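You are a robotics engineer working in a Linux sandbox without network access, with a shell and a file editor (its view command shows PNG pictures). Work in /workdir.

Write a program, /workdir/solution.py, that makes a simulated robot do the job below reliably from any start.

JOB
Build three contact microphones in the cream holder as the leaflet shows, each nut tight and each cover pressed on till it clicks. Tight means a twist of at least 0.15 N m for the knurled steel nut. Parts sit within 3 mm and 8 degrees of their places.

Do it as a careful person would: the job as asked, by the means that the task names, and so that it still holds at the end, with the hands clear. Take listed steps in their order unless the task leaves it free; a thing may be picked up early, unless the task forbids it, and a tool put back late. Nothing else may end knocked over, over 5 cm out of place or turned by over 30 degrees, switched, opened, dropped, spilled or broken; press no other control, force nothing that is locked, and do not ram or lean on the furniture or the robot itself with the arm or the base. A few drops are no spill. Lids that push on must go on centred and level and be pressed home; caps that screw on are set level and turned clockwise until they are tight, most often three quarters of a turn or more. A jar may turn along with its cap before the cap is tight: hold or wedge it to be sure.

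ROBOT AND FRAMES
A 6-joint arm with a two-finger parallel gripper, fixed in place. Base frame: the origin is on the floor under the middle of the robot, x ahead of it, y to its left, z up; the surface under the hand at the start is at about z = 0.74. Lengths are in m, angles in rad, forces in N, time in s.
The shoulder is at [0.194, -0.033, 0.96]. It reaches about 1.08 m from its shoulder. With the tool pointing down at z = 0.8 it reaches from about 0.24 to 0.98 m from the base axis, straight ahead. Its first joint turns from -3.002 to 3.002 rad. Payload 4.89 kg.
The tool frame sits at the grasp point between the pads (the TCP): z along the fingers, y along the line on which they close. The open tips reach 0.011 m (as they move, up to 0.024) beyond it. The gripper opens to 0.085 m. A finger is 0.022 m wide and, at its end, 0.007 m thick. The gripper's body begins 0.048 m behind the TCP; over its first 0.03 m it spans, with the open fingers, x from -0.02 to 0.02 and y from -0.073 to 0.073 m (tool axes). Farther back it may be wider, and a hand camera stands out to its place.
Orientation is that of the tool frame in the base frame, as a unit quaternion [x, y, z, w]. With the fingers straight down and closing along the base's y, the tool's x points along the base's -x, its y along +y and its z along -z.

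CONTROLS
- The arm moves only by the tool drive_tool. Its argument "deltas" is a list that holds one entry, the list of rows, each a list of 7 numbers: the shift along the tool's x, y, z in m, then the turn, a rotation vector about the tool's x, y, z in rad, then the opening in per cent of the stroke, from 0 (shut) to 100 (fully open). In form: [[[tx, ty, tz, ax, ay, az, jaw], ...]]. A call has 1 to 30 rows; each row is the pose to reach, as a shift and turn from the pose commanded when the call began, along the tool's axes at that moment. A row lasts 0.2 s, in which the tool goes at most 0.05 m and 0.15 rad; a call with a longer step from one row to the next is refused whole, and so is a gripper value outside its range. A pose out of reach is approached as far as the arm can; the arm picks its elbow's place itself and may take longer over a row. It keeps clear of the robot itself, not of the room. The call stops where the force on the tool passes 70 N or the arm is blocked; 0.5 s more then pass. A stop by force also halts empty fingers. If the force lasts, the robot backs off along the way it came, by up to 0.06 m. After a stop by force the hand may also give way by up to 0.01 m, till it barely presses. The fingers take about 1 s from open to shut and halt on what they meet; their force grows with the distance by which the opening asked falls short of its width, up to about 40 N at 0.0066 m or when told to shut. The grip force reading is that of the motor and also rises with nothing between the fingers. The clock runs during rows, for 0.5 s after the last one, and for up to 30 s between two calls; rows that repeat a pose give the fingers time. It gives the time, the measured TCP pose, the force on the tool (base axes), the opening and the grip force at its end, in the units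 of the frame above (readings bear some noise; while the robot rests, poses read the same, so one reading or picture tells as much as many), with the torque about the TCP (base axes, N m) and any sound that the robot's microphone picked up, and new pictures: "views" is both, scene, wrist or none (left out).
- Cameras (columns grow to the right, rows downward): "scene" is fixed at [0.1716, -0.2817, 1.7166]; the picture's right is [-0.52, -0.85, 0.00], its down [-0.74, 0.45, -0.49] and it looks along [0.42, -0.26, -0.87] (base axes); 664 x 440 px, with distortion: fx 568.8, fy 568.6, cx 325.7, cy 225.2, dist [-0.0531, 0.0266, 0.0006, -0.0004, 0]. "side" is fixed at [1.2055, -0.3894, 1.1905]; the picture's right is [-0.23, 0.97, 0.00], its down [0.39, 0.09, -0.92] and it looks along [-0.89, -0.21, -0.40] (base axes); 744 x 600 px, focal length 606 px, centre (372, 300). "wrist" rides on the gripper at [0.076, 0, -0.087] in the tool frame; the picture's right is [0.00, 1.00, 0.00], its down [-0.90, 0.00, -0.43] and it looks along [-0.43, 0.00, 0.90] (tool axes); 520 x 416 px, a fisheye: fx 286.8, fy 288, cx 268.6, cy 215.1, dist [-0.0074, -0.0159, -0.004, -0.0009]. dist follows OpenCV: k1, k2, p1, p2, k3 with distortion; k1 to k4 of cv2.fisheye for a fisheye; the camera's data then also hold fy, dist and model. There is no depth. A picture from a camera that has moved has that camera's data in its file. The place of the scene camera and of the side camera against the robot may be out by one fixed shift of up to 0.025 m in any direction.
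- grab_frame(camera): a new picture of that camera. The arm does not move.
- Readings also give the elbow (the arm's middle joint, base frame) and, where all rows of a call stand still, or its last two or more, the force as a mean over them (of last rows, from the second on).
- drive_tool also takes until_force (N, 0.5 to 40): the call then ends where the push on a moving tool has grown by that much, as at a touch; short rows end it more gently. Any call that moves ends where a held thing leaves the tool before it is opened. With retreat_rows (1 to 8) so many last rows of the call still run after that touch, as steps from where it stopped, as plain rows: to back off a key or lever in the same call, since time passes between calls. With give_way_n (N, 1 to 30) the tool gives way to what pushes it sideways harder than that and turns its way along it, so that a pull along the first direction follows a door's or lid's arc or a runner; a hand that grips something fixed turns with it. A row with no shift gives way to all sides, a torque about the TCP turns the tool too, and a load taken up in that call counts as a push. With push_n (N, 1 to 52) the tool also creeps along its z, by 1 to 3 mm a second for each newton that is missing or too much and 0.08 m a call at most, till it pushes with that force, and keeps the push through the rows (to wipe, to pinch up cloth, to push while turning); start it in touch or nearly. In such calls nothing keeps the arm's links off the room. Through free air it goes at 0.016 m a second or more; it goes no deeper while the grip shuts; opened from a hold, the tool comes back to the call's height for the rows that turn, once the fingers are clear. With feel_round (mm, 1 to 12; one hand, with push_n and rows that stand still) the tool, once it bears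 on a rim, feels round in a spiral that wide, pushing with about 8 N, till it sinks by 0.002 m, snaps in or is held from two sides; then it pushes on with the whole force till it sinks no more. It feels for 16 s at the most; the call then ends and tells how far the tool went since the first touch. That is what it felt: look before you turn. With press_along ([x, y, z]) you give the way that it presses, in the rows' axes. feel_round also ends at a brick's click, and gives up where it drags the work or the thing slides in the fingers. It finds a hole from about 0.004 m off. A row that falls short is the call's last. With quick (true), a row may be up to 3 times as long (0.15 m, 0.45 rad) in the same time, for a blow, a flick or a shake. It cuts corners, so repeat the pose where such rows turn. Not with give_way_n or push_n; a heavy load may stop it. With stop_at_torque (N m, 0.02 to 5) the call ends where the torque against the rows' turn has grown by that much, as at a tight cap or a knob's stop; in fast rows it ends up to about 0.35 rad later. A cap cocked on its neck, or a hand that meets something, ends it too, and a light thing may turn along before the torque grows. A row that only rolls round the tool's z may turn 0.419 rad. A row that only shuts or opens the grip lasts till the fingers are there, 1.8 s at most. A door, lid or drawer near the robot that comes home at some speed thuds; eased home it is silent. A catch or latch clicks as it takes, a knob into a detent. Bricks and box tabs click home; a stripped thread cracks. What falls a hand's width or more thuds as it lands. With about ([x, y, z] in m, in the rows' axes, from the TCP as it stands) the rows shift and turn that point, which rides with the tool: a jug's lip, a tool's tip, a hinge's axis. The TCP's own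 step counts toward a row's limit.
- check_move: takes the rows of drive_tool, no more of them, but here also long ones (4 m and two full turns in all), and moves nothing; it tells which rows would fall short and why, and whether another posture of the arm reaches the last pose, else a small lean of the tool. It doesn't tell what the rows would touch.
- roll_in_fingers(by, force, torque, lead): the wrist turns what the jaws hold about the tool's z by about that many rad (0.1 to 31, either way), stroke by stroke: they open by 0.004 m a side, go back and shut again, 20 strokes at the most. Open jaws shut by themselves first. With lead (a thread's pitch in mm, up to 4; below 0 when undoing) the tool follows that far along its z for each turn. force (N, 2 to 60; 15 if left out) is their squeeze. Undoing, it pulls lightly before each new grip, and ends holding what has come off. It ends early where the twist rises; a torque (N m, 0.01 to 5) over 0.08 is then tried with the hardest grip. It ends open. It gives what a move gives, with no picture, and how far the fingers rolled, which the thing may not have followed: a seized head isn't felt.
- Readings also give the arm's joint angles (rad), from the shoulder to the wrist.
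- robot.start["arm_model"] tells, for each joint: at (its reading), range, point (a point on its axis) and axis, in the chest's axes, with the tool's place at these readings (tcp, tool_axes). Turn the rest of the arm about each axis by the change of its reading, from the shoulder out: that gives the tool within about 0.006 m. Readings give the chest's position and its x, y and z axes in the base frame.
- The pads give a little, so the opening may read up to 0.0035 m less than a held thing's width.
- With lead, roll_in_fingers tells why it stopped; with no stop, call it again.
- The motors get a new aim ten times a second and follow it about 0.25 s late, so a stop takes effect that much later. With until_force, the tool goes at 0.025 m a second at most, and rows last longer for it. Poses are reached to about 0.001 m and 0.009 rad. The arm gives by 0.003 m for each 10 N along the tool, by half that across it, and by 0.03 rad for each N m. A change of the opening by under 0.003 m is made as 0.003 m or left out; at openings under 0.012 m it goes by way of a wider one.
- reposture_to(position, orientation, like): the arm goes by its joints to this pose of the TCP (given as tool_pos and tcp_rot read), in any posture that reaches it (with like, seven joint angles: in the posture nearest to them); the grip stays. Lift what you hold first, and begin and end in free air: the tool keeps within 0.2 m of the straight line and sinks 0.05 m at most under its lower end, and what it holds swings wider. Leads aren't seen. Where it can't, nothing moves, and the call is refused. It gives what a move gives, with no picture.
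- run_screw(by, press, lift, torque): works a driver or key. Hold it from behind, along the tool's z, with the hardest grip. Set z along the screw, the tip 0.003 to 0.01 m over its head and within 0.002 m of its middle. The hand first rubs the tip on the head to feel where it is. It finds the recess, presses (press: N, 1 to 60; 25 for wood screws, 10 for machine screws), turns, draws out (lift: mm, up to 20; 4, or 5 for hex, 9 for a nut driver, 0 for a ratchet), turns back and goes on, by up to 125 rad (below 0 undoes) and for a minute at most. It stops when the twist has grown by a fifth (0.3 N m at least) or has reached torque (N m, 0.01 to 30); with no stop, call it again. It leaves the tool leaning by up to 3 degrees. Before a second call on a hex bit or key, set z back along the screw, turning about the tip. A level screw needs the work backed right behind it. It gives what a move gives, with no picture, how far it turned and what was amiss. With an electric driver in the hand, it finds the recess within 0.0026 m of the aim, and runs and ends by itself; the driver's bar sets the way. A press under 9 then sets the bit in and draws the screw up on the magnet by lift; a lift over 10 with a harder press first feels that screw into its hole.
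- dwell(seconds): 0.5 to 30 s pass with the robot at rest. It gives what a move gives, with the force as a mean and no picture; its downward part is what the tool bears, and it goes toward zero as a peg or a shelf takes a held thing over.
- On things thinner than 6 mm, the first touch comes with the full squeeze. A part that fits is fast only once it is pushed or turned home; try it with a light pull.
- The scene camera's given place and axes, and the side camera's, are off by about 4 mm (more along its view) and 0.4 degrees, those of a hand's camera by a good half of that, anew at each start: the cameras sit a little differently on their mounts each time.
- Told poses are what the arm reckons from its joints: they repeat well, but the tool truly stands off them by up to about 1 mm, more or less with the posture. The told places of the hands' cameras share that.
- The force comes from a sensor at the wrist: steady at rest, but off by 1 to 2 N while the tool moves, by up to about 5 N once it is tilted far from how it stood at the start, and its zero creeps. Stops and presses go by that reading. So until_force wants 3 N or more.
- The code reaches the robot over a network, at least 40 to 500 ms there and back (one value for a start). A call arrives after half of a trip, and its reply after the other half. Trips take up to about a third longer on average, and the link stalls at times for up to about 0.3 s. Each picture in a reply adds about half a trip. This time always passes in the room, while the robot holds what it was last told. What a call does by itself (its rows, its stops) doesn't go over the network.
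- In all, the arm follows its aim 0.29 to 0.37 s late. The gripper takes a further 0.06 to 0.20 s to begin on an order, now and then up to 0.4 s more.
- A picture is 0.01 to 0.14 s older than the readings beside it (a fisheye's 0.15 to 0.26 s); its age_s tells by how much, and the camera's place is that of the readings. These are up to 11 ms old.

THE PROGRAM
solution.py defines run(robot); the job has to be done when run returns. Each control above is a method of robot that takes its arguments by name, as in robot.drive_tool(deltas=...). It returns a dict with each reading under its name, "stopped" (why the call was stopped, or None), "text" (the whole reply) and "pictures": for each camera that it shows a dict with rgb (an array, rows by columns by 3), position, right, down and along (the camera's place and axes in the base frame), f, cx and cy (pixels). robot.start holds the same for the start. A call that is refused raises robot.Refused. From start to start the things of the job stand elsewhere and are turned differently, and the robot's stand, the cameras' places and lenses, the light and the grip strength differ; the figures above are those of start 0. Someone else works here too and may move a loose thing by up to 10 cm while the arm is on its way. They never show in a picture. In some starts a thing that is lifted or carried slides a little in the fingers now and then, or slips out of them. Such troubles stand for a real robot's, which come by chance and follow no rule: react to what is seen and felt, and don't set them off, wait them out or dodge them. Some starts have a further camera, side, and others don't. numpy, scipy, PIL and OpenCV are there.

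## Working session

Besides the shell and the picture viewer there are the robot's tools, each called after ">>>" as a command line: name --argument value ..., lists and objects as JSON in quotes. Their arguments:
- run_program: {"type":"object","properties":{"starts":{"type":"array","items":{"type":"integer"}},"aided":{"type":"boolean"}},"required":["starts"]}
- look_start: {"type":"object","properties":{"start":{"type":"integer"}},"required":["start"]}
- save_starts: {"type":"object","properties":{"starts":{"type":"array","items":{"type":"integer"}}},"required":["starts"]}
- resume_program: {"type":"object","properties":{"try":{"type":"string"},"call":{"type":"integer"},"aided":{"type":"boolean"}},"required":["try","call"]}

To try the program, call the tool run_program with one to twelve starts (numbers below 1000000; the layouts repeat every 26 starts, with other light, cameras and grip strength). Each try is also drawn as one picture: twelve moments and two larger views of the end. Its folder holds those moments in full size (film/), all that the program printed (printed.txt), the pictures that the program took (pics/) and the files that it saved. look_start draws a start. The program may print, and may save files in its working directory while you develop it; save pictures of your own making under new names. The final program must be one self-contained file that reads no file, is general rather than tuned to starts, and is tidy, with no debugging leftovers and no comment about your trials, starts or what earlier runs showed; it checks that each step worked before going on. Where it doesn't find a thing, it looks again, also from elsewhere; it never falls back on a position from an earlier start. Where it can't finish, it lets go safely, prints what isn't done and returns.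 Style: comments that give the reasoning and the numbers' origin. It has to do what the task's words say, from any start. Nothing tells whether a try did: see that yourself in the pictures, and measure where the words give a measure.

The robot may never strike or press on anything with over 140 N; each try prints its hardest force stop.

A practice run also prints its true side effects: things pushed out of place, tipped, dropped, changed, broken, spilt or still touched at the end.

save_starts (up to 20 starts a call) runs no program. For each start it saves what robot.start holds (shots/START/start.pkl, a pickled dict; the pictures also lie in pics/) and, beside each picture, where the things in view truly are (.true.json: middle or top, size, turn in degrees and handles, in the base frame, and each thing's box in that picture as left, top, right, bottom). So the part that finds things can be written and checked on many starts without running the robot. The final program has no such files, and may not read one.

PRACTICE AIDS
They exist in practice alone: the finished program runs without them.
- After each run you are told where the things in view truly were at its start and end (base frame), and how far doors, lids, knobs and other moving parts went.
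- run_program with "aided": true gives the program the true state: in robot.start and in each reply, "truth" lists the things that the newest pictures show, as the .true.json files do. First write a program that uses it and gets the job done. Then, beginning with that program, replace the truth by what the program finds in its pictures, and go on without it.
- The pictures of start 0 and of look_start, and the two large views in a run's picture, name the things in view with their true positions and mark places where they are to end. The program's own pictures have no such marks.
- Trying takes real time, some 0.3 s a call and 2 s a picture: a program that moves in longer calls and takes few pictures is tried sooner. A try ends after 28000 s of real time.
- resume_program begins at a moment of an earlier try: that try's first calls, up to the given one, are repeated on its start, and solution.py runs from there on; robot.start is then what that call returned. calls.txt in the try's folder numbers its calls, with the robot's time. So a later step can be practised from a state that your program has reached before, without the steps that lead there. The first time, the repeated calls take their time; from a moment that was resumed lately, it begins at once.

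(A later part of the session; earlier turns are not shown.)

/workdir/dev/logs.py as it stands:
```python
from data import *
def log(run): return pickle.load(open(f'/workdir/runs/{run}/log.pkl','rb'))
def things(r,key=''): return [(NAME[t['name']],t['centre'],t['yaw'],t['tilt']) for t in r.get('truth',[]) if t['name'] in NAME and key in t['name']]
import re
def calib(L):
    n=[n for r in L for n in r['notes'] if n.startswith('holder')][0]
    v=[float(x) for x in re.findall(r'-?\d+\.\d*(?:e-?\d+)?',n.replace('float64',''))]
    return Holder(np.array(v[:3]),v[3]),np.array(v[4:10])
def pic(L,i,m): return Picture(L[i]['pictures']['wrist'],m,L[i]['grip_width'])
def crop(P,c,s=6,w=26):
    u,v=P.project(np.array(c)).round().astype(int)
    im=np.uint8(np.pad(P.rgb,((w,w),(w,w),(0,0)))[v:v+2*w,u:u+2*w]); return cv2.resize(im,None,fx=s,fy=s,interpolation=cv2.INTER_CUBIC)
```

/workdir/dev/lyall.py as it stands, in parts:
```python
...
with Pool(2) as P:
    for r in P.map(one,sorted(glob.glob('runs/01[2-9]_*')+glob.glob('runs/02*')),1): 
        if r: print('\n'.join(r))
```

>>> run_program --starts '[81,59,88,107,111,114,120,133,140,159,166,185]' --aided true

```text
start 81: the program ran to its end; ended at 1441 s after 529 calls; force stops 0; side effects: none; picture: runs/021_start81/film.png
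truly, at the start (base frame, m): microphone foot middle [0.526, -0.703, 0.764], turned -2.0 degrees; pink piezo washer middle [0.696, -0.637, 0.744], turned -10.0 degrees; brass weight middle [0.631, -0.726, 0.745], turned -9.0 degrees; microphone foot middle [0.592, -0.641, 0.764], turned 108.0 degrees; pink piezo washer middle [0.376, -0.709, 0.744], turned -179.0 degrees; purple weight middle [0.594, -0.527, 0.745], turned -93.0 degrees; microphone foot middle [0.426, -0.708, 0.764], turned -90.0 degrees; pink piezo washer middle [0.416, -0.587, 0.744], turned 86.0 degrees; black weight middle [0.609, -0.867, 0.745], turned 149.0 degrees; knurled steel nut middle [0.294, -0.548, 0.744], turned 47.0 degrees; red microphone cover middle [0.53, -0.577, 0.759], turned -138.0 degrees; knurled steel nut middle [0.323, -0.723, 0.744], turned 63.0 degrees; yellow microphone cover middle [0.463, -0.539, 0.759], turned -90.0 degrees; knurled steel nut middle [0.506, -0.647, 0.744], turned 34.0 degrees; blue microphone cover middle [0.382, -0.638, 0.759], turned -96.0 degrees; wooden tray middle [0.115, -0.686, 0.754], turned 180.0 degrees
truly, at the end (base frame, m): microphone foot middle [0.507, -0.801, 0.774], turned -2.0 degrees; pink piezo washer middle [0.435, -0.801, 0.776], turned -47.0 degrees; brass weight middle [0.58, -0.801, 0.785], turned 18.0 degrees; microphone foot middle [0.436, -0.801, 0.774], turned 118.0 degrees; pink piezo washer middle [0.579, -0.801, 0.776], turned -151.0 degrees; purple weight middle [0.508, -0.801, 0.785], turned 109.0 degrees; microphone foot middle [0.58, -0.801, 0.774], turned -122.0 degrees; pink piezo washer middle [0.508, -0.801, 0.776], turned 144.0 degrees; black weight middle [0.435, -0.801, 0.785], turned 145.0 degrees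; knurled steel nut middle [0.58, -0.801, 0.794], turned 156.0 degrees; red microphone cover middle [0.58, -0.801, 0.785], turned 147.0 degrees; knurled steel nut middle [0.507, -0.801, 0.794], turned 147.0 degrees; yellow microphone cover middle [0.507, -0.801, 0.785], turned 90.0 degrees; knurled steel nut middle [0.436, -0.801, 0.794], turned 28.0 degrees; blue microphone cover middle [0.436, -0.801, 0.785], turned -126.0 degrees; yellow guard cage middle [0.825, -0.606, 0.779], turned -180.0 degrees
['All three microphones are built.']

start 59: the program ran to its end; ended at 1250 s after 504 calls; force stops 0; side effects: none; picture: runs/021_start59/film.png
truly, at the start (base frame, m): microphone foot middle [0.698, -0.585, 0.764], turned 168.0 degrees; pink piezo washer middle [0.578, -0.642, 0.744], turned -99.0 degrees; brass weight middle [0.507, -0.679, 0.745], turned -179.0 degrees; microphone foot middle [0.582, -0.716, 0.764], turned -175.0 degrees; pink piezo washer middle [0.306, -0.597, 0.744], turned -66.0 degrees; purple weight middle [0.469, -0.736, 0.745], turned 114.0 degrees; microphone foot middle [0.694, -0.742, 0.764], turned -79.0 degrees; pink piezo washer middle [0.6, -0.583, 0.744], turned -70.0 degrees; black weight middle [0.69, -0.528, 0.745], turned -141.0 degrees; knurled steel nut middle [0.417, -0.706, 0.744], turned 131.0 degrees; red microphone cover middle [0.27, -0.758, 0.759], turned -146.0 degrees; knurled steel nut middle [0.432, -0.647, 0.744], turned -54.0 degrees; yellow microphone cover middle [0.338, -0.692, 0.759], turned 70.0 degrees; knurled steel nut middle [0.363, -0.56, 0.744], turned -35.0 degrees; blue microphone cover middle [0.441, -0.586, 0.759], turned -57.0 degrees; wooden tray middle [0.065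, -0.686, 0.754], turned 180.0 degrees
truly, at the end (base frame, m): microphone foot middle [0.458, -0.801, 0.774], turned 118.0 degrees; pink piezo washer middle [0.385, -0.801, 0.776], turned -117.0 degrees; brass weight middle [0.53, -0.8, 0.785], turned -165.0 degrees; microphone foot middle [0.385, -0.801, 0.774], turned 178.0 degrees; pink piezo washer middle [0.457, -0.801, 0.776], turned -9.0 degrees; purple weight middle [0.457, -0.801, 0.785], turned 112.0 degrees; microphone foot middle [0.53, -0.801, 0.774], turned -121.0 degrees; pink piezo washer middle [0.529, -0.801, 0.776], turned -115.0 degrees; black weight middle [0.385, -0.801, 0.785], turned -143.0 degrees; knurled steel nut middle [0.458, -0.801, 0.794], turned 88.0 degrees; red microphone cover middle [0.53, -0.801, 0.785], turned 54.0 degrees; knurled steel nut middle [0.385, -0.801, 0.794], turned -61.0 degrees; yellow microphone cover middle [0.458, -0.801, 0.785], turned 70.0 degrees; knurled steel nut middle [0.53, -0.801, 0.794], turned -154.0 degrees; blue microphone cover middle [0.385, -0.801, 0.785], turned -11.0 degrees; yellow guard cage middle [0.775, -0.606, 0.779], turned -180.0 degrees
['All three microphones are built.']

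start 88: the program ran to its end; ended at 1141 s after 458 calls; force stops 0; side effects: none; picture: runs/021_start88/film.png
truly, at the start (base frame, m): microphone foot middle [0.737, -0.612, 0.764], turned -58.0 degrees; pink piezo washer middle [0.573, -0.638, 0.744], turned 30.0 degrees; brass weight middle [0.388, -0.724, 0.745], turned 44.0 degrees; microphone foot middle [0.341, -0.667, 0.764], turned 8.0 degrees; pink piezo washer middle [0.406, -0.653, 0.744], turned -151.0 degrees; purple weight middle [0.66, -0.68, 0.745], turned -174.0 degrees; microphone foot middle [0.726, -0.815, 0.764], turned 37.0 degrees; pink piezo washer middle [0.339, -0.838, 0.744], turned 28.0 degrees; black weight middle [0.579, -0.539, 0.745], turned -64.0 degrees; knurled steel nut middle [0.598, -0.722, 0.744], turned -171.0 degrees; red microphone cover middle [0.297, -0.536, 0.759], turned -169.0 degrees; knurled steel nut middle [0.476, -0.681, 0.744], turned -50.0 degrees; yellow microphone cover middle [0.395, -0.579, 0.759], turned 17.0 degrees; knurled steel nut middle [0.547, -0.7, 0.744], turned -20.0 degrees; blue microphone cover middle [0.508, -0.557, 0.759], turned -137.0 degrees
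truly, at the end (base frame, m): microphone foot middle [0.507, -0.801, 0.774], turned -122.0 degrees; pink piezo washer middle [0.436, -0.801, 0.776], turned 27.0 degrees; brass weight middle [0.579, -0.802, 0.785], turned 57.0 degrees; microphone foot middle [0.579, -0.801, 0.774], turned 58.0 degrees; pink piezo washer middle [0.508, -0.801, 0.776], turned -138.0 degrees; purple weight middle [0.507, -0.801, 0.785], turned -177.0 degrees; microphone foot middle [0.435, -0.801, 0.774], turned 58.0 degrees; pink piezo washer middle [0.58, -0.801, 0.776], turned 70.0 degrees; black weight middle [0.436, -0.801, 0.785], turned -81.0 degrees; knurled steel nut middle [0.507, -0.801, 0.794], turned -152.0 degrees; red microphone cover middle [0.579, -0.801, 0.785], turned -55.0 degrees; knurled steel nut middle [0.435, -0.801, 0.794], turned -33.0 degrees; yellow microphone cover middle [0.507, -0.801, 0.785], turned -163.0 degrees; knurled steel nut middle [0.579, -0.801, 0.794], turned -6.0 degrees; blue microphone cover middle [0.435, -0.801, 0.785], turned 64.0 degrees; yellow guard cage middle [0.825, -0.606, 0.779], turned -180.0 degrees
['All three microphones are built.']

start 107: the program ran to its end; ended at 1203 s after 489 calls; force stops 0; side effects: none; picture: runs/021_start107/film.png
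truly, at the start (base frame, m): microphone foot middle [0.526, -0.703, 0.764], turned -2.0 degrees; pink piezo washer middle [0.696, -0.637, 0.744], turned -10.0 degrees; brass weight middle [0.631, -0.726, 0.745], turned -9.0 degrees; microphone foot middle [0.592, -0.641, 0.764], turned 108.0 degrees; pink piezo washer middle [0.376, -0.709, 0.744], turned -179.0 degrees; purple weight middle [0.594, -0.527, 0.745], turned -93.0 degrees; microphone foot middle [0.426, -0.708, 0.764], turned -90.0 degrees; pink piezo washer middle [0.416, -0.587, 0.744], turned 86.0 degrees; black weight middle [0.609, -0.867, 0.745], turned 149.0 degrees; knurled steel nut middle [0.294, -0.548, 0.744], turned 47.0 degrees; red microphone cover middle [0.53, -0.577, 0.759], turned -138.0 degrees; knurled steel nut middle [0.323, -0.723, 0.744], turned 63.0 degrees; yellow microphone cover middle [0.463, -0.539, 0.759], turned -90.0 degrees; knurled steel nut middle [0.506, -0.647, 0.744], turned 34.0 degrees; blue microphone cover middle [0.382, -0.638, 0.759], turned -96.0 degrees; wooden tray middle [0.115, -0.686, 0.754], turned 180.0 degrees
truly, at the end (base frame, m): microphone foot middle [0.508, -0.801, 0.774], turned -2.0 degrees; pink piezo washer middle [0.435, -0.801, 0.776], turned -48.0 degrees; brass weight middle [0.58, -0.801, 0.785], turned 30.0 degrees; microphone foot middle [0.436, -0.801, 0.774], turned 118.0 degrees; pink piezo washer middle [0.579, -0.801, 0.776], turned 178.0 degrees; purple weight middle [0.508, -0.801, 0.785], turned 117.0 degrees; microphone foot middle [0.579, -0.801, 0.774], turned -122.0 degrees; pink piezo washer middle [0.508, -0.801, 0.776], turned 179.0 degrees; black weight middle [0.436, -0.801, 0.785], turned 94.0 degrees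; knurled steel nut middle [0.579, -0.801, 0.794], turned 158.0 degrees; red microphone cover middle [0.579, -0.801, 0.785], turned 160.0 degrees; knurled steel nut middle [0.508, -0.801, 0.794], turned -166.0 degrees; yellow microphone cover middle [0.508, -0.801, 0.785], turned 135.0 degrees; knurled steel nut middle [0.436, -0.801, 0.794], turned 10.0 degrees; blue microphone cover middle [0.436, -0.801, 0.785], turned -121.0 degrees; yellow guard cage middle [0.825, -0.606, 0.779], turned -180.0 degrees
['All three microphones are built.']

start 111: the program ran to its end; ended at 924 s after 381 calls; force stops 0; side effects: none; picture: runs/021_start111/film.png
truly, at the start (base frame, m): microphone foot middle [0.698, -0.585, 0.764], turned 168.0 degrees; pink piezo washer middle [0.578, -0.642, 0.744], turned -99.0 degrees; brass weight middle [0.507, -0.679, 0.745], turned -179.0 degrees; microphone foot middle [0.582, -0.716, 0.764], turned -175.0 degrees; pink piezo washer middle [0.306, -0.597, 0.744], turned -66.0 degrees; purple weight middle [0.469, -0.736, 0.745], turned 114.0 degrees; microphone foot middle [0.694, -0.742, 0.764], turned -79.0 degrees; pink piezo washer middle [0.6, -0.583, 0.744], turned -70.0 degrees; black weight middle [0.69, -0.528, 0.745], turned -141.0 degrees; knurled steel nut middle [0.417, -0.706, 0.744], turned 131.0 degrees; red microphone cover middle [0.27, -0.758, 0.759], turned -146.0 degrees; knurled steel nut middle [0.432, -0.647, 0.744], turned -54.0 degrees; yellow microphone cover middle [0.338, -0.692, 0.759], turned 70.0 degrees; knurled steel nut middle [0.363, -0.56, 0.744], turned -35.0 degrees; blue microphone cover middle [0.441, -0.586, 0.759], turned -57.0 degrees; wooden tray middle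 [0.065, -0.686, 0.754], turned 180.0 degrees
truly, at the end (base frame, m): microphone foot middle [0.458, -0.801, 0.774], turned 118.0 degrees; pink piezo washer middle [0.386, -0.801, 0.776], turned -116.0 degrees; brass weight middle [0.53, -0.801, 0.785], turned -165.0 degrees; microphone foot middle [0.385, -0.801, 0.774], turned -122.0 degrees; pink piezo washer middle [0.53, -0.801, 0.776], turned 21.0 degrees; purple weight middle [0.457, -0.801, 0.785], turned 119.0 degrees; microphone foot middle [0.529, -0.801, 0.774], turned -122.0 degrees; pink piezo washer middle [0.457, -0.801, 0.776], turned -161.0 degrees; black weight middle [0.386, -0.801, 0.785], turned -158.0 degrees; knurled steel nut middle [0.458, -0.801, 0.794], turned 106.0 degrees; red microphone cover middle [0.529, -0.801, 0.785], turned -56.0 degrees; knurled steel nut middle [0.385, -0.801, 0.794], turned -73.0 degrees; yellow microphone cover middle [0.458, -0.801, 0.785], turned 70.0 degrees; knurled steel nut middle [0.529, -0.801, 0.794], turned 107.0 degrees; blue microphone cover middle [0.385, -0.801, 0.785], turned -131.0 degrees; yellow guard cage middle [0.775, -0.606, 0.779], turned -180.0 degrees
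['All three microphones are built.']

start 114: the program ran to its end; ended at 1146 s after 490 calls; force stops 0; side effects: none; picture: runs/021_start114/film.png
truly, at the start (base frame, m): microphone foot middle [0.737, -0.612, 0.764], turned -58.0 degrees; pink piezo washer middle [0.573, -0.638, 0.744], turned 30.0 degrees; brass weight middle [0.388, -0.724, 0.745], turned 44.0 degrees; microphone foot middle [0.341, -0.667, 0.764], turned 8.0 degrees; pink piezo washer middle [0.406, -0.653, 0.744], turned -151.0 degrees; purple weight middle [0.66, -0.68, 0.745], turned -174.0 degrees; microphone foot middle [0.726, -0.815, 0.764], turned 37.0 degrees; pink piezo washer middle [0.339, -0.838, 0.744], turned 28.0 degrees; black weight middle [0.579, -0.539, 0.745], turned -64.0 degrees; knurled steel nut middle [0.598, -0.722, 0.744], turned -171.0 degrees; red microphone cover middle [0.297, -0.536, 0.759], turned -169.0 degrees; knurled steel nut middle [0.476, -0.681, 0.744], turned -50.0 degrees; yellow microphone cover middle [0.395, -0.579, 0.759], turned 17.0 degrees; knurled steel nut middle [0.547, -0.7, 0.744], turned -20.0 degrees; blue microphone cover middle [0.508, -0.557, 0.759], turned -137.0 degrees; wooden tray middle [0.115, -0.686, 0.754], turned 180.0 degrees
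truly, at the end (base frame, m): microphone foot middle [0.579, -0.801, 0.774], turned -122.0 degrees; pink piezo washer middle [0.436, -0.801, 0.776], turned 27.0 degrees; brass weight middle [0.579, -0.801, 0.785], turned 60.0 degrees; microphone foot middle [0.508, -0.801, 0.774], turned 118.0 degrees; pink piezo washer middle [0.508, -0.8, 0.776], turned -167.0 degrees; purple weight middle [0.508, -0.801, 0.785], turned -176.0 degrees; microphone foot middle [0.436, -0.801, 0.774], turned 178.0 degrees; pink piezo washer middle [0.579, -0.801, 0.776], turned 42.0 degrees; black weight middle [0.436, -0.801, 0.785], turned 99.0 degrees; knurled steel nut middle [0.579, -0.801, 0.794], turned -161.0 degrees; red microphone cover middle [0.579, -0.801, 0.785], turned -79.0 degrees; knurled steel nut middle [0.435, -0.801, 0.794], turned -61.0 degrees; yellow microphone cover middle [0.508, -0.801, 0.785], turned -117.0 degrees; knurled steel nut middle [0.508, -0.801, 0.794], turned -9.0 degrees; blue microphone cover middle [0.436, -0.801, 0.785], turned -92.0 degrees; yellow guard cage middle [0.825, -0.606, 0.779], turned -180.0 degrees
['All three microphones are built.']

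start 120: the program ran to its end; ended at 926 s after 386 calls; force stops 0; side effects: none; picture: runs/021_start120/film.png
truly, at the start (base frame, m): microphone foot middle [0.594, -0.667, 0.764], turned -1.0 degrees; pink piezo washer middle [0.375, -0.531, 0.744], turned 128.0 degrees; brass weight middle [0.312, -0.787, 0.745], turned -174.0 degrees; microphone foot middle [0.518, -0.59, 0.764], turned -99.0 degrees; pink piezo washer middle [0.537, -0.643, 0.744], turned -24.0 degrees; purple weight middle [0.445, -0.518, 0.745], turned 113.0 degrees; microphone foot middle [0.654, -0.638, 0.764], turned -81.0 degrees; pink piezo washer middle [0.409, -0.696, 0.744], turned -33.0 degrees; black weight middle [0.474, -0.723, 0.745], turned 28.0 degrees; knurled steel nut middle [0.264, -0.791, 0.744], turned 83.0 degrees; red microphone cover middle [0.259, -0.651, 0.759], turned -21.0 degrees; knurled steel nut middle [0.429, -0.579, 0.744], turned -86.0 degrees; yellow microphone cover middle [0.354, -0.586, 0.759], turned 151.0 degrees; knurled steel nut middle [0.68, -0.538, 0.744], turned -68.0 degrees; blue microphone cover middle [0.315, -0.725, 0.759], turned -125.0 degrees; wooden tray middle [0.065, -0.686, 0.754], turned 180.0 degrees
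truly, at the end (base frame, m): microphone foot middle [0.458, -0.801, 0.774], turned -2.0 degrees; pink piezo washer middle [0.53, -0.801, 0.776], turned -55.0 degrees; brass weight middle [0.53, -0.801, 0.785], turned 92.0 degrees; microphone foot middle [0.53, -0.801, 0.774], turned -62.0 degrees; pink piezo washer middle [0.386, -0.801, 0.776], turned -57.0 degrees; purple weight middle [0.458, -0.801, 0.785], turned 81.0 degrees; microphone foot middle [0.385, -0.801, 0.774], turned -62.0 degrees; pink piezo washer middle [0.458, -0.801, 0.776], turned -35.0 degrees; black weight middle [0.385, -0.801, 0.785], turned 25.0 degrees; knurled steel nut middle [0.53, -0.801, 0.794], turned 139.0 degrees; red microphone cover middle [0.53, -0.801, 0.785], turned 55.0 degrees; knurled steel nut middle [0.385, -0.801, 0.794], turned -145.0 degrees; yellow microphone cover middle [0.458, -0.801, 0.785], turned -178.0 degrees; knurled steel nut middle [0.458, -0.801, 0.794], turned -94.0 degrees; blue microphone cover middle [0.385, -0.801, 0.785], turned -155.0 degrees; yellow guard cage middle [0.775, -0.606, 0.779], turned -180.0 degrees
['All three microphones are built.']

start 133: the program ran to its end; ended at 1235 s after 465 calls; force stops 0; side effects: none; picture: runs/021_start133/film.png
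truly, at the start (base frame, m): microphone foot middle [0.526, -0.703, 0.764], turned -2.0 degrees; pink piezo washer middle [0.696, -0.637, 0.744], turned -10.0 degrees; brass weight middle [0.631, -0.726, 0.745], turned -9.0 degrees; microphone foot middle [0.592, -0.641, 0.764], turned 108.0 degrees; pink piezo washer middle [0.376, -0.709, 0.744], turned -179.0 degrees; purple weight middle [0.594, -0.527, 0.745], turned -93.0 degrees; microphone foot middle [0.426, -0.708, 0.764], turned -90.0 degrees; pink piezo washer middle [0.416, -0.587, 0.744], turned 86.0 degrees; black weight middle [0.609, -0.867, 0.745], turned 149.0 degrees; knurled steel nut middle [0.294, -0.548, 0.744], turned 47.0 degrees; red microphone cover middle [0.53, -0.577, 0.759], turned -138.0 degrees; knurled steel nut middle [0.323, -0.723, 0.744], turned 63.0 degrees; yellow microphone cover middle [0.463, -0.539, 0.759], turned -90.0 degrees; knurled steel nut middle [0.506, -0.647, 0.744], turned 34.0 degrees; blue microphone cover middle [0.382, -0.638, 0.759], turned -96.0 degrees
truly, at the end (base frame, m): microphone foot middle [0.579, -0.801, 0.774], turned -2.0 degrees; pink piezo washer middle [0.436, -0.801, 0.776], turned -13.0 degrees; brass weight middle [0.579, -0.801, 0.785], turned 3.0 degrees; microphone foot middle [0.435, -0.801, 0.774], turned 118.0 degrees; pink piezo washer middle [0.579, -0.801, 0.776], turned -151.0 degrees; purple weight middle [0.508, -0.802, 0.785], turned 85.0 degrees; microphone foot middle [0.508, -0.801, 0.774], turned -122.0 degrees; pink piezo washer middle [0.508, -0.802, 0.776], turned -95.0 degrees; black weight middle [0.436, -0.801, 0.785], turned 86.0 degrees; knurled steel nut middle [0.58, -0.801, 0.794], turned 147.0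 degrees; red microphone cover middle [0.579, -0.801, 0.785], turned 177.0 degrees; knurled steel nut middle [0.508, -0.801, 0.794], turned 146.0 degrees; yellow microphone cover middle [0.508, -0.801, 0.785], turned 89.0 degrees; knurled steel nut middle [0.435, -0.801, 0.794], turned 12.0 degrees; blue microphone cover middle [0.435, -0.801, 0.785], turned -111.0 degrees; yellow guard cage middle [0.825, -0.606, 0.779], turned -180.0 degrees
['All three microphones are built.']

start 140: the program ran to its end; ended at 428 s after 123 calls; force stops 0; side effects: none; picture: runs/021_start140/film.png
truly, at the start (base frame, m): microphone foot middle [0.737, -0.612, 0.764], turned -58.0 degrees; pink piezo washer middle [0.573, -0.638, 0.744], turned 30.0 degrees; brass weight middle [0.388, -0.724, 0.745], turned 44.0 degrees; microphone foot middle [0.341, -0.667, 0.764], turned 8.0 degrees; pink piezo washer middle [0.406, -0.653, 0.744], turned -151.0 degrees; purple weight middle [0.66, -0.68, 0.745], turned -174.0 degrees; microphone foot middle [0.726, -0.815, 0.764], turned 37.0 degrees; pink piezo washer middle [0.339, -0.838, 0.744], turned 28.0 degrees; black weight middle [0.579, -0.539, 0.745], turned -64.0 degrees; knurled steel nut middle [0.598, -0.722, 0.744], turned -171.0 degrees; red microphone cover middle [0.297, -0.536, 0.759], turned -169.0 degrees; knurled steel nut middle [0.476, -0.681, 0.744], turned -50.0 degrees; yellow microphone cover middle [0.395, -0.579, 0.759], turned 17.0 degrees; knurled steel nut middle [0.547, -0.7, 0.744], turned -20.0 degrees; blue microphone cover middle [0.508, -0.557, 0.759], turned -137.0 degrees; wooden tray middle [0.115, -0.686, 0.754], turned 180.0 degrees
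truly, at the end (base frame, m): microphone foot middle [0.737, -0.612, 0.764], turned -58.0 degrees; pink piezo washer middle [0.573, -0.638, 0.744], turned 30.0 degrees; brass weight middle [0.388, -0.724, 0.745], turned 44.0 degrees; microphone foot middle [0.341, -0.667, 0.764], turned 8.0 degrees; pink piezo washer middle [0.406, -0.653, 0.744], turned -151.0 degrees; purple weight middle [0.66, -0.68, 0.745], turned -174.0 degrees; microphone foot middle [0.691, -0.763, 0.752], turned 15.0 degrees; pink piezo washer middle [0.339, -0.838, 0.744], turned 28.0 degrees; black weight middle [0.579, -0.539, 0.745], turned -64.0 degrees; knurled steel nut middle [0.598, -0.722, 0.744], turned -171.0 degrees; red microphone cover middle [0.297, -0.536, 0.759], turned -169.0 degrees; knurled steel nut middle [0.476, -0.681, 0.744], turned -50.0 degrees; yellow microphone cover middle [0.395, -0.579, 0.759], turned 17.0 degrees; knurled steel nut middle [0.547, -0.7, 0.744], turned -20.0 degrees; blue microphone cover middle [0.508, -0.557, 0.759], turned -137.0 degrees; yellow guard cage middle [0.825, -0.606, 0.779], turned -180.0 degrees
['red pocket), nut (blue pocket), nut (yellow pocket), nut (red pocket), blue cover (blue pocket), yellow cover (yellow pocket), red cover (red pocket).']

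start 159: the program ran to its end; ended at 1128 s after 484 calls; force stops 0; side effects: none; picture: runs/021_start159/film.png
truly, at the start (base frame, m): microphone foot middle [0.526, -0.703, 0.764], turned -2.0 degrees; pink piezo washer middle [0.696, -0.637, 0.744], turned -10.0 degrees; brass weight middle [0.631, -0.726, 0.745], turned -9.0 degrees; microphone foot middle [0.592, -0.641, 0.764], turned 108.0 degrees; pink piezo washer middle [0.376, -0.709, 0.744], turned -179.0 degrees; purple weight middle [0.594, -0.527, 0.745], turned -93.0 degrees; microphone foot middle [0.426, -0.708, 0.764], turned -90.0 degrees; pink piezo washer middle [0.416, -0.587, 0.744], turned 86.0 degrees; black weight middle [0.609, -0.867, 0.745], turned 149.0 degrees; knurled steel nut middle [0.294, -0.548, 0.744], turned 47.0 degrees; red microphone cover middle [0.53, -0.577, 0.759], turned -138.0 degrees; knurled steel nut middle [0.323, -0.723, 0.744], turned 63.0 degrees; yellow microphone cover middle [0.463, -0.539, 0.759], turned -90.0 degrees; knurled steel nut middle [0.506, -0.647, 0.744], turned 34.0 degrees; blue microphone cover middle [0.382, -0.638, 0.759], turned -96.0 degrees
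truly, at the end (base frame, m): microphone foot middle [0.507, -0.801, 0.774], turned -3.0 degrees; pink piezo washer middle [0.436, -0.801, 0.776], turned -28.0 degrees; brass weight middle [0.579, -0.801, 0.785], turned 18.0 degrees; microphone foot middle [0.435, -0.801, 0.774], turned 118.0 degrees; pink piezo washer middle [0.579, -0.801, 0.776], turned -167.0 degrees; purple weight middle [0.507, -0.801, 0.785], turned 86.0 degrees; microphone foot middle [0.58, -0.801, 0.774], turned -122.0 degrees; pink piezo washer middle [0.508, -0.801, 0.776], turned -68.0 degrees; black weight middle [0.436, -0.801, 0.785], turned -93.0 degrees; knurled steel nut middle [0.58, -0.801, 0.794], turned 159.0 degrees; red microphone cover middle [0.58, -0.801, 0.785], turned 161.0 degrees; knurled steel nut middle [0.507, -0.801, 0.794], turned 143.0 degrees; yellow microphone cover middle [0.507, -0.801, 0.785], turned 90.0 degrees; knurled steel nut middle [0.435, -0.801, 0.794], turned 26.0 degrees; blue microphone cover middle [0.435, -0.801, 0.785], turned -141.0 degrees; yellow guard cage middle [0.825, -0.606, 0.779], turned -180.0 degrees
['All three microphones are built.']

start 166: the program ran to its end; ended at 1219 s after 459 calls; force stops 0; side effects: none; picture: runs/021_start166/film.png
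truly, at the start (base frame, m): microphone foot middle [0.737, -0.612, 0.764], turned -58.0 degrees; pink piezo washer middle [0.573, -0.638, 0.744], turned 30.0 degrees; brass weight middle [0.388, -0.724, 0.745], turned 44.0 degrees; microphone foot middle [0.341, -0.667, 0.764], turned 8.0 degrees; pink piezo washer middle [0.406, -0.653, 0.744], turned -151.0 degrees; purple weight middle [0.66, -0.68, 0.745], turned -174.0 degrees; microphone foot middle [0.726, -0.815, 0.764], turned 37.0 degrees; pink piezo washer middle [0.339, -0.838, 0.744], turned 28.0 degrees; black weight middle [0.579, -0.539, 0.745], turned -64.0 degrees; knurled steel nut middle [0.598, -0.722, 0.744], turned -171.0 degrees; red microphone cover middle [0.297, -0.536, 0.759], turned -169.0 degrees; knurled steel nut middle [0.476, -0.681, 0.744], turned -50.0 degrees; yellow microphone cover middle [0.395, -0.579, 0.759], turned 17.0 degrees; knurled steel nut middle [0.547, -0.7, 0.744], turned -20.0 degrees; blue microphone cover middle [0.508, -0.557, 0.759], turned -137.0 degrees
truly, at the end (base frame, m): microphone foot middle [0.58, -0.801, 0.774], turned 178.0 degrees; pink piezo washer middle [0.436, -0.801, 0.776], turned 42.0 degrees; brass weight middle [0.58, -0.802, 0.785], turned 85.0 degrees; microphone foot middle [0.507, -0.801, 0.774], turned 58.0 degrees; pink piezo washer middle [0.508, -0.801, 0.776], turned -133.0 degrees; purple weight middle [0.507, -0.801, 0.785], turned -172.0 degrees; microphone foot middle [0.435, -0.801, 0.774], turned 118.0 degrees; pink piezo washer middle [0.579, -0.802, 0.776], turned 103.0 degrees; black weight middle [0.435, -0.801, 0.785], turned -82.0 degrees; knurled steel nut middle [0.507, -0.801, 0.794], turned -161.0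 degrees; red microphone cover middle [0.58, -0.801, 0.785], turned -34.0 degrees; knurled steel nut middle [0.435, -0.801, 0.794], turned -32.0 degrees; yellow microphone cover middle [0.507, -0.801, 0.785], turned 93.0 degrees; knurled steel nut middle [0.58, -0.801, 0.794], turned -12.0 degrees; blue microphone cover middle [0.435, -0.801, 0.785], turned 28.0 degrees; yellow guard cage middle [0.825, -0.606, 0.779], turned -180.0 degrees
['All three microphones are built.']

start 185: the program ran to its end; ended at 1199 s after 489 calls; force stops 0; side effects: none; picture: runs/021_start185/film.png
truly, at the start (base frame, m): microphone foot middle [0.526, -0.703, 0.764], turned -2.0 degrees; pink piezo washer middle [0.696, -0.637, 0.744], turned -10.0 degrees; brass weight middle [0.631, -0.726, 0.745], turned -9.0 degrees; microphone foot middle [0.592, -0.641, 0.764], turned 108.0 degrees; pink piezo washer middle [0.376, -0.709, 0.744], turned -179.0 degrees; purple weight middle [0.594, -0.527, 0.745], turned -93.0 degrees; microphone foot middle [0.426, -0.708, 0.764], turned -90.0 degrees; pink piezo washer middle [0.416, -0.587, 0.744], turned 86.0 degrees; black weight middle [0.609, -0.867, 0.745], turned 149.0 degrees; knurled steel nut middle [0.294, -0.548, 0.744], turned 47.0 degrees; red microphone cover middle [0.53, -0.577, 0.759], turned -138.0 degrees; knurled steel nut middle [0.323, -0.723, 0.744], turned 63.0 degrees; yellow microphone cover middle [0.463, -0.539, 0.759], turned -90.0 degrees; knurled steel nut middle [0.506, -0.647, 0.744], turned 34.0 degrees; blue microphone cover middle [0.382, -0.638, 0.759], turned -96.0 degrees
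truly, at the end (base frame, m): microphone foot middle [0.508, -0.801, 0.774], turned -2.0 degrees; pink piezo washer middle [0.435, -0.801, 0.776], turned -28.0 degrees; brass weight middle [0.579, -0.801, 0.785], turned 2.0 degrees; microphone foot middle [0.435, -0.801, 0.774], turned 118.0 degrees; pink piezo washer middle [0.58, -0.801, 0.776], turned -168.0 degrees; purple weight middle [0.508, -0.801, 0.785], turned 87.0 degrees; microphone foot middle [0.579, -0.801, 0.774], turned -122.0 degrees; pink piezo washer middle [0.508, -0.801, 0.776], turned 159.0 degrees; black weight middle [0.435, -0.801, 0.785], turned 28.0 degrees; knurled steel nut middle [0.579, -0.801, 0.794], turned 145.0 degrees; red microphone cover middle [0.579, -0.801, 0.785], turned -19.0 degrees; knurled steel nut middle [0.508, -0.801, 0.794], turned 131.0 degrees; yellow microphone cover middle [0.508, -0.801, 0.785], turned 90.0 degrees; knurled steel nut middle [0.435, -0.801, 0.794], turned 12.0 degrees; blue microphone cover middle [0.435, -0.801, 0.785], turned -81.0 degrees; yellow guard cage middle [0.825, -0.606, 0.779], turned -180.0 degrees
['All three microphones are built.']
```

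```bash
cd /workdir; ./py dev/summary.py 021 | cut -c1-330; cut -c1-230 runs/021_start140/trace.txt | head -30; ./py - <<'E'
from logs import *
L=log('021_start140')
for i in range(15,32):
    r=L[i]; print(i,r['clock'],r['call'],r['tool_pos'],r['grip_width'],r.get('stopped'),r.get('heard'),[(n,c,y,t) for n,c,y,t in things(r,'foot') if c[0]>.66 and c[1]<-.7])
E
```

```text
021_start59 All three microphones are built. t=1250 min look 0.69 seen 0.52 check 0.46 caught [3.2, 3.4, 2.8, 1.6] tw [0.3, 0.33, 0.3] [5.98, 5.99, 6.12] push [3.8, 3.1, 18.1, 13.5, 24.8]
     15:parts 15  | 20:slide -4.06 | 44:again 0.0289  | 51:parts 13  | 56:slide -3.74 | 172:again 0.0216  | 179:parts 5  | 180:hole 3.77 3.56 | 180:tip nut False  | 196:parts 4  | 196:tip nut True  | 211:parts 5  | 212:hole 3.42 3.59 | 417:SOUND  | 417:again 0.0296  | 424:parts 0  | 424:tip red cover True  | 440:parts 1  | 440:t
021_start81 All three microphones are built. t=1441 min look 0.58 seen 0.5 check 0.5 caught [3.8, 3.6] tw [0.3, 0.26, 0.25] [5.97, 6.24, 6.08] push [3.5, 3.7, 22.0, 13.0, 26.4]
     15:parts 15  | 15:fetch black weight  | 30:parts 15  | 31:hole 3.38 3.46 | 36:slide -2.56 | 60:slide -3.1 | 106:again 0.0195  | 114:parts 7  | 114:tip purple weight True  | 129:parts 8  | 130:hole 3.77 3.41 | 130:tip purple weight False  | 145:parts 7  | 145:tip purple weight True  | 160:parts 8  | 161:hole 3.34 3.59 | 177:
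021_start88 All three microphones are built. t=1140 min look 0.66 seen 0.5 check 0.54 caught [] tw [0.32, 0.33, 0.29] [6.02, 5.97, 6.05] push [25.0, 24.6, 12.1]
     15:parts 15  | 15:fetch foot  | 31:parts 15  | 392:slide -2.81
021_start107 All three microphones are built. t=1203 min look 0.64 seen 0.56 check 0.57 caught [3.4, 3.8, 1.3] tw [0.38, 0.3, 0.02, 0.25] [6.01, 6.01, 5.76, 5.92] push [3.4, 3.5, 17.4, 23.9, 18.0]
     15:parts 15  | 15:fetch black weight  | 30:parts 15  | 31:hole 3.32 3.4 | 107:slide 1.13 | 421:slide -0.82 | 426:slide -1.28 | 470:slide -0.56
021_start111 All three microphones are built. t=924 min look 0.85 seen 0.61 check 0.61 caught [] tw [0.28, 0.29, 0.3] [6.02, 6.03, 6.0] push [27.8, 21.6, 27.0]
     15:parts 15 
021_start114 All three microphones are built. t=1145 min look 0.76 seen 0.6 check 0.5 caught [] tw [0.29, 0.3, 0.08, 0.27] [6.05, 6.06, 5.97, 6.0] push [12.9, 16.9, 14.8]
     15:parts 15  | 15:fetch foot  | 32:parts 15  | 46:slide -0.34 | 449:slide 0.98 | 472:slide -0.58
021_start120 All three microphones are built. t=926 min look 0.61 seen 0.52 check 0.53 caught [4.0, 1.9, 1.9] tw [0.4, 0.3, 0.29] [6.02, 5.99, 6.0] push [3.9, 14.3, 21.3, 26.3]
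     15:parts 15  | 336:slide 1.87 | 342:slide -1.2 | 363:slide -0.56
021_start133 All three microphones are built. t=1234 min look 0.7 seen 0.62 check 0.52 caught [] tw [0.28, 0.27, 0.27] [6.0, 6.02, 6.1] push [13.9, 17.3, 13.0]
     15:parts 15  | 15:fetch black weight  | 30:parts 15  | 31:hole 3.43 3.66
021_start140 Stopped: a foot could not be found or stood up again. Not fitted: foot (blue pocket), foot t=428 min look 0.83 seen 0.98 check 0 caught [] tw [] [] push []
     15:parts 15  | 15:fetch foot  | 29:parts 14  | 36:parts 14  | 43:parts 14  | 50:parts 14  | 57:parts 14  | 64:parts 14  | 71:parts 14  | 78:parts 14  | 85:parts 14  | 92:parts 14  | 99:parts 14  | 106:parts 14  | 113:parts 14  | 120:parts 14 
021_start159 All three microphones are built. t=1128 min look 0.66 seen 0.5 check 0.57 caught [4.2] tw [0.29, 0.29, 0.3] [5.96, 5.97, 6.02] push [21.8, 20.8, 18.9]
     15:parts 15  | 15:fetch black weight  | 27:parts 15  | 27:fetch black weight  | 43:parts 15  | 44:hole 3.38 3.56 | 465:slide -0.48
021_start166 All three microphones are built. t=1219 min look 0.67 seen 0.6 check 0.55 caught [] tw [0.28, 0.28, 0.32] [6.04, 6.05, 6.36] push [16.1, 13.3, 22.6]
     15:parts 15  | 15:fetch foot  | 31:parts 15  | 45:slide -0.38 | 414:parts 2  | 439:slide -0.62
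021_start185 All three microphones are built. t=1199 min look 0.64 seen 0.47 check 0.43 caught [2.9, 2.4] tw [0.34, 0.28, 0.32] [6.0, 6.02, 6.11] push [22.2, 24.2, 16.6]
     15:parts 15  | 15:fetch black weight  | 30:parts 15  | 31:hole 3.38 3.53 | 52:parts 14  | 66:slide -0.34 | 416:slide -0.91 | 438:slide 2.04 | 445:slide -2.0 | 471:slide -0.71
15 54.3 holder Holder(at=array([ 0.5069, -0.8009,  0.739 ]), yaw=np.float64(-0.00043022284246519284)) [-0.0002 -0.0005 -0.0021  0.0014  0.0002 -0.0018] 0.8819444444444444
15 54.3 parts 15 []
15 54.3 fetch foot (array([ 0.718, -0.809,  0.772]), 317, -40)
17 65.8  look 0.83 [ 0.2 -0.3  0. ] []
20 72.8  grip 0.0339 20.2 [0.0, 0.2, 0.0] inf
20 72.8  seen 0.98 [ 0.22 -0.25  0.  ] -9.5
20 72.8  aside [ 0.467 -0.601  0.739] 90 -40
29 96.9 parts 14 []
29 96.9  lying [([0.697, -0.774, 0.739], 126, 0.35), ([0.445, -0.75, 0.739], 190, 0.21), ([0.597, -0.756, 0.739], 168, 0.23), ([0.748, -0.559, 0.739], 241, 0.11), ([0.265, -0.555, 0.739], -17, 0.18)]
29 96.9 recover None
36 122.7 parts 14 []
36 122.7  lying [([0.696, -0.774, 0.739], 105, 0.38), ([0.746, -0.644, 0.739], 242, 0.1), ([0.743, -0.582, 0.739], 119, 0.15), ([0.741, -0.556, 0.739], 266, 0.14), ([0.742, -0.659, 0.739], 91, 0.09)]
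36 122.7 recover None
43 148.2 parts 14 []
43 148.2  lying [([0.697, -0.774, 0.739], 125, 0.36), ([0.747, -0.557, 0.739], 244, 0.1), ([0.749, -0.641, 0.739], 247, 0.13), ([0.755, -0.589, 0.739], 138, 0.12), ([0.748, -0.664, 0.739], 110, 0.07)]
43 148.2 recover None
50 173.2 parts 14 []
50 173.2  lying [([0.698, -0.774, 0.739], 128, 0.41), ([0.744, -0.639, 0.739], 254, 0.13), ([0.744, -0.667, 0.739], 83, 0.07), ([0.746, -0.582, 0.739], 116, 0.11), ([0.747, -0.556, 0.739], 248, 0.11)]
50 173.2 recover None
57 197.9 parts 14 []
57 197.9  lying [([0.697, -0.774, 0.739], 126, 0.4), ([0.745, -0.659, 0.739], 93, 0.07), ([0.746, -0.552, 0.739], 261, 0.12), ([0.745, -0.64, 0.739], 252, 0.13), ([0.745, -0.583, 0.739], 114, 0.14)]
57 197.9 recover None
64 222.6 parts 14 []
64 222.6  lying [([0.696, -0.774, 0.739], 112, 0.36), ([0.264, -0.554, 0.739], 7, 0.17), ([0.748, -0.566, 0.739], 263, 0.1), ([0.599, -0.75, 0.739], 192, 0.23), ([0.444, -0.754, 0.739], 156, 0.23)]
64 222.6 recover None
71 247.3 parts 14 []
71 247.3  lying [([0.697, -0.774, 0.739], 127, 0.38), ([0.74, -0.556, 0.739], 257, 0.14), ([0.749, -0.582, 0.739], 121, 0.11), ([0.742, -0.658, 0.739], 73, 0.08), ([0.742, -0.637, 0.739], 267, 0.13)]
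71 247.3 recover None
78 271.1 parts 14 []
78 271.1  lying [([0.697, -0.774, 0.739], 127, 0.38), ([0.75, -0.552, 0.739], 261, 0.1), ([0.749, -0.582, 0.739], 110, 0.13), ([0.751, -0.654, 0.739], 119, 0.07), ([0.749, -0.645, 0.739], 87, 0.09)]
15 54.3 drive_tool [0.4349, -0.8003, 0.8484] 0.0 None None [('foot', [0.726, -0.815, 0.764], 37.0, 0)]
16 64.6 drive_tool [0.6589, -0.7523, 0.85] 0.0464 None None [('foot', [0.726, -0.815, 0.764], 37.0, 0)]
17 65.8 drive_tool [0.6588, -0.7524, 0.85] 0.0464 None None [('foot', [0.726, -0.815, 0.764], 37.0, 0)]
18 67.8 drive_tool [0.7181, -0.8089, 0.8213] 0.0464 None None [('foot', [0.726, -0.815, 0.764], 37.0, 0)]
19 70.8 drive_tool [0.7184, -0.8085, 0.7717] 0.0464 None None [('foot', [0.726, -0.815, 0.764], 37.0, 0)]
20 72.8 drive_tool [0.7184, -0.8085, 0.7718] 0.0339 None None [('foot', [0.726, -0.815, 0.764], 37.0, 0)]
21 75.3 drive_tool [0.6882, -0.7853, 0.8566] 0.0285 stopped in row 6: the held thing left the tool; the commanded pose is now the measured one None [('foot', [0.691, -0.763, 0.752], 15.0, 112)]
22 76.3 drive_tool [0.6882, -0.7853, 0.8565] 0.0285 None None [('foot', [0.691, -0.763, 0.752], 15.0, 112)]
23 82.2 drive_tool [0.3677, -0.5858, 0.9381] 0.085 None None [('foot', [0.691, -0.763, 0.752], 15.0, 112)]
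24 83.2 drive_tool [0.3678, -0.5858, 0.9381] 0.085 None None [('foot', [0.691, -0.763, 0.752], 15.0, 112)]
25 86.0 drive_tool [0.5365, -0.5856, 0.9381] 0.085 None None [('foot', [0.691, -0.763, 0.752], 15.0, 112)]
26 88.7 drive_tool [0.7064, -0.5861, 0.9381] 0.085 None None [('foot', [0.691, -0.763, 0.752], 15.0, 112)]
27 91.3 drive_tool [0.7064, -0.693, 0.9377] 0.085 None None [('foot', [0.691, -0.763, 0.752], 15.0, 112)]
28 94.1 drive_tool [0.5372, -0.7463, 0.9377] 0.085 None None [('foot', [0.691, -0.763, 0.752], 15.0, 112)]
29 96.9 drive_tool [0.3668, -0.756, 0.9382] 0.085 None None [('foot', [0.691, -0.763, 0.752], 15.0, 112)]
30 106.2 drive_tool [0.3668, -0.7561, 0.9382] 0.085 None None [('foot', [0.691, -0.763, 0.752], 15.0, 112)]
31 108.9 drive_tool [0.2967, -0.6055, 0.9379] 0.085 None None [('foot', [0.691, -0.763, 0.752], 15.0, 112)]
```

View /workdir/runs/021_start140/film.png

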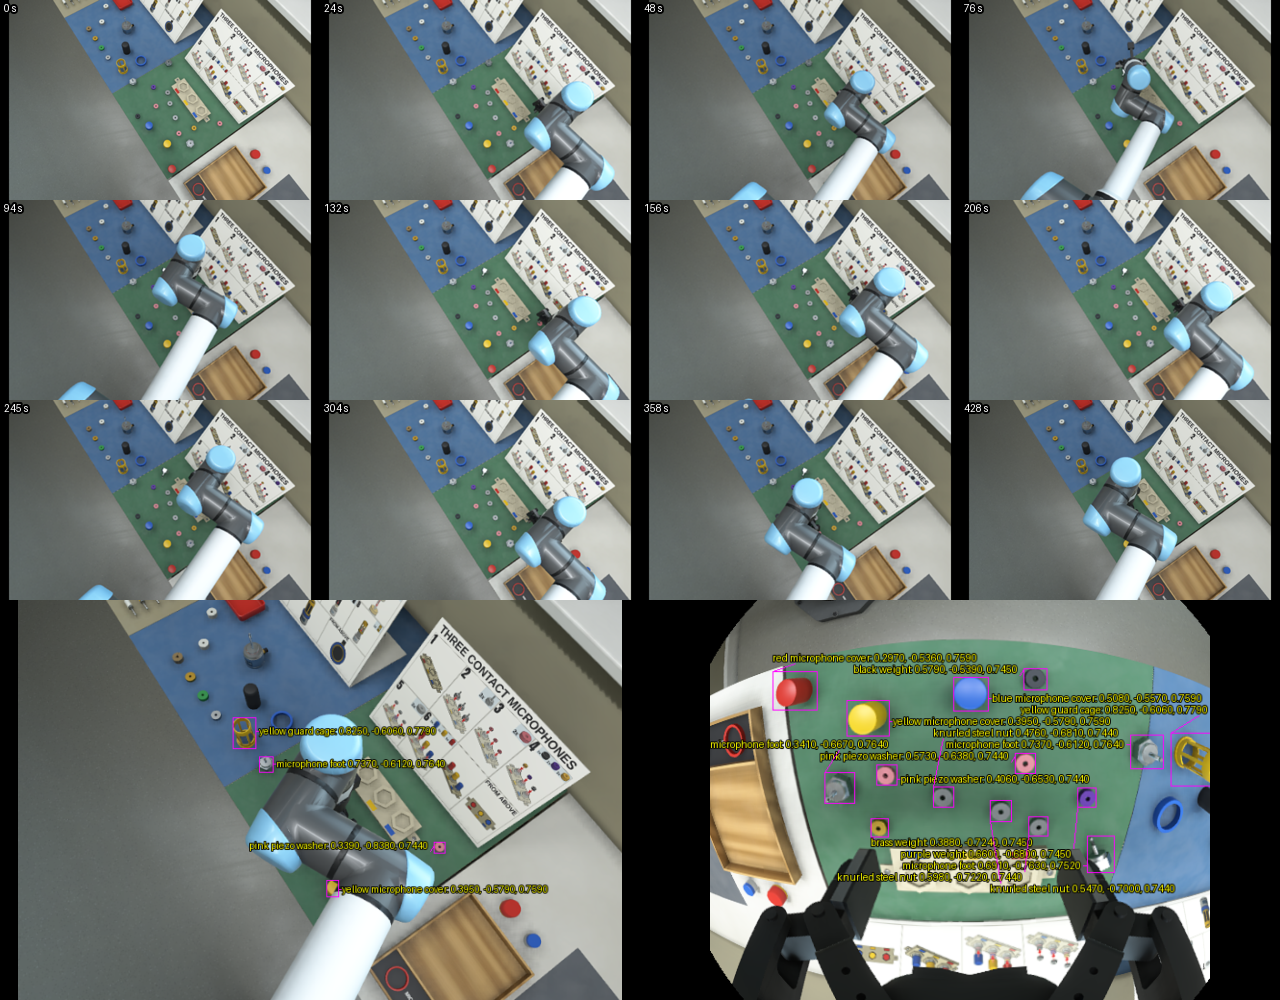

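```bash
cd /workdir; grep -n "lying" src/*.py | cut -c1-170; cat > dev/slips.py <<'E'
from logs import *
import glob
for d in sorted(glob.glob('runs/01[2-9]_*')+glob.glob('runs/02*')):
    try: L=log(d[5:])
    except Exception: continue
    g=None
    for i,r in enumerate(L):
        if any(n.startswith(' grip') for n in r['notes']): g=i
        if r.get('stopped') and 'left the tool' in r['stopped'] and g:
            name=[n for k in range(g+1) for n in L[k]['notes'] if n.startswith(('plan','fetch','tip'))][-1][:20]
            print(d[5:],i,name,'calls after grip',i-g,'dt',round(r['clock']-L[g]['clock'],1),'moved',(np.subtract(r['tool_pos'],L[g]['tool_pos'])*1e3).round(),r['stopped'][:18],r.get('heard'))
E
./py dev/slips.py
```

```text
src/50_parts.py:3:class Part(namedtuple("Part", "name at yaw lying upturned score", defaults=(0.0, False, False, 0.0))):
src/50_parts.py:5:    bearing of a foot's flat or, if the part is lying, of its top end. score is the share of its
src/50_parts.py:14:        return self.at + (self.kind.radius if self.lying else self.kind.middle) * UP
src/50_parts.py:39:    axes = turn(UP, part.yaw) @ turn((0, 1, 0), 90 * DEG * part.lying)
src/50_parts.py:68:        if part.lying:
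src/50_parts.py:80:        if kind.shape == "ring" and not part.lying:
src/50_parts.py:93:    turns = part.lying or part.kind.shape == "foot"
src/50_parts.py:199:def find_lying(name, pictures, known, holder):
src/50_parts.py:228:            guesses = [Part(name, middle - kind.radius * UP + shift, bearing + swing * DEG, lying=True)
src/50_parts.py:231:    print(" lying", [(p.at.round(3).tolist(), round(p.yaw / DEG), round(float(p.score), 2)) for p in found[:5]]) #dbg
src/60_plan.py:15:    if part.lying:
src/70_job.py:192:        if part.kind.shape == "foot" and not part.lying:
src/70_job.py:220:        yaws = (part.yaw, part.yaw + np.pi) if part.lying else None
src/70_job.py:287:        if seen.score < (0.35 if part.lying else 0.5):
src/70_job.py:289:        if kind.shape == "ring" and not part.lying:
src/70_job.py:311:        if not part.lying:
src/70_job.py:394:            part = new[0] if new else find_lying(name, self.views, self.loose, self.holder)
src/70_job.py:398:            if part.lying:
src/70_job.py:419:        """Give a lying or upturned part a quarter turn towards upright: take it with the hand
src/70_job.py:423:        if part.lying:
src/70_job.py:432:        print("tip", part.name, part.lying, take and (take.at.round(3), round(take.yaw / DEG), round(take.lean / DEG)), round(tip / DEG)) #dbg
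src/70_job.py:434:            return part.yaw if part.lying else None
src/70_job.py:435:        return self.set_aside(tip) + (part.yaw - take.yaw if part.lying else np.pi)
012_start10 141 plan black weight 3. calls after grip 1 dt 1.7 moved [-30. -57.  87.] stopped in row 5:  None
012_start14 94 plan piezo washer 4. calls after grip 1 dt 1.7 moved [ 18. -44.  87.] stopped in row 5:  None
012_start18 120 plan brass weight 5. calls after grip 1 dt 1.9 moved [ -3. -63.  88.] stopped in row 5:  None
012_start18 140 plan nut 4.8 (array( calls after grip 1 dt 1.8 moved [-59. -23.  88.] stopped in row 5:  None
012_start20 163 plan nut 3.5 (array( calls after grip 1 dt 1.7 moved [-20. -51.  90.] stopped in row 5:  None
014_start0 232 plan nut 4.6 (array( calls after grip 1 dt 1.5 moved [ -4. -41.  87.] stopped in row 5:  None
014_start16 29 plan foot 4.6 (array calls after grip 1 dt 1.4 moved [-14. -16.  86.] stopped in row 4:  None
014_start19 82 plan piezo washer 3. calls after grip 1 dt 1.7 moved [-13. -23.  86.] stopped in row 4:  None
015_start7 153 tip piezo washer Fal calls after grip 2 dt 8.9 moved [-171.   17.   26.] stopped in row 5:  None
016_start12 148 tip brass weight Tru calls after grip 1 dt 2.2 moved [-2.  2. 84.] stopped in row 4:  None
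017_start10 170 plan nut 3.0 (array( calls after grip 1 dt 1.8 moved [-22. -68.  90.] stopped in row 5:  None
017_start10 217 tip nut True (array( calls after grip 1 dt 2.8 moved [ 3. 11. 82.] stopped in row 5:  None
017_start15 19 plan foot 6.4 (array calls after grip 1 dt 1.6 moved [ -5. -34.  86.] stopped in row 5:  None
017_start19 82 plan piezo washer 5. calls after grip 1 dt 2.1 moved [-22. -38.  86.] stopped in row 5:  None
017_start2 37 plan foot 4.7 (array calls after grip 1 dt 2.1 moved [ 5. -4. 85.] stopped in row 4:  None
017_start2 171 plan nut 4.0 (array( calls after grip 1 dt 4.1 moved [ -22. -150.   91.] stopped in row 15: None
017_start4 19 plan foot 3.8 (array calls after grip 1 dt 2.3 moved [-51. -17.  86.] stopped in row 5:  None
017_start4 30 plan foot 3.6 (array calls after grip 1 dt 2.2 moved [-30. -10.  85.] stopped in row 4:  None
018_start10 170 plan nut 1.1 (array( calls after grip 39 dt 98.8 moved [ -40. -121.   50.] stopped in row 12: None
018_start12 19 plan foot 3.9 (array calls after grip 1 dt 1.5 moved [  3. -16.  86.] stopped in row 5:  None
018_start23 101 plan brass weight 6. calls after grip 1 dt 1.7 moved [-14. -62.  87.] stopped in row 5:  None
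019_start24 29 plan foot 5.3 (array calls after grip 1 dt 1.6 moved [ -1. -16.  85.] stopped in row 4:  None
019_start24 226 plan nut 4.6 (array( calls after grip 1 dt 1.8 moved [67. 14. 88.] stopped in row 5:  None
020_start30 29 plan foot 6.1 (array calls after grip 1 dt 1.7 moved [-11. -19.  85.] stopped in row 4:  None
020_start30 87 plan black weight 5. calls after grip 1 dt 1.6 moved [-14. -25.  88.] stopped in row 4:  None
020_start41 40 plan foot 7.6 (array calls after grip 1 dt 1.8 moved [-12. -49.  85.] stopped in row 5:  None
020_start81 20 fetch black weight ( calls after grip 1 dt 2.7 moved [-32.  51.  85.] stopped in row 5:  None
020_start81 94 plan piezo washer 5. calls after grip 1 dt 2.0 moved [ 64. -29.  87.] stopped in row 5:  None
021_start140 21 fetch foot (array([  calls after grip 1 dt 2.5 moved [-30.  23.  85.] stopped in row 6:  None
021_start59 44 plan foot 7.9 (array calls after grip 1 dt 1.5 moved [-21.  -6.  85.] stopped in row 4:  None
021_start59 172 plan nut 3.9 (array( calls after grip 1 dt 1.8 moved [ 21. -55.  89.] stopped in row 5:  None
021_start59 417 plan red cover 7.8 ( calls after grip 1 dt 1.9 moved [100. -19.  85.] stopped in row 7:  thud
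021_start81 106 plan purple weight 6 calls after grip 1 dt 2.1 moved [ -7. -23.  86.] stopped in row 6:  None
```

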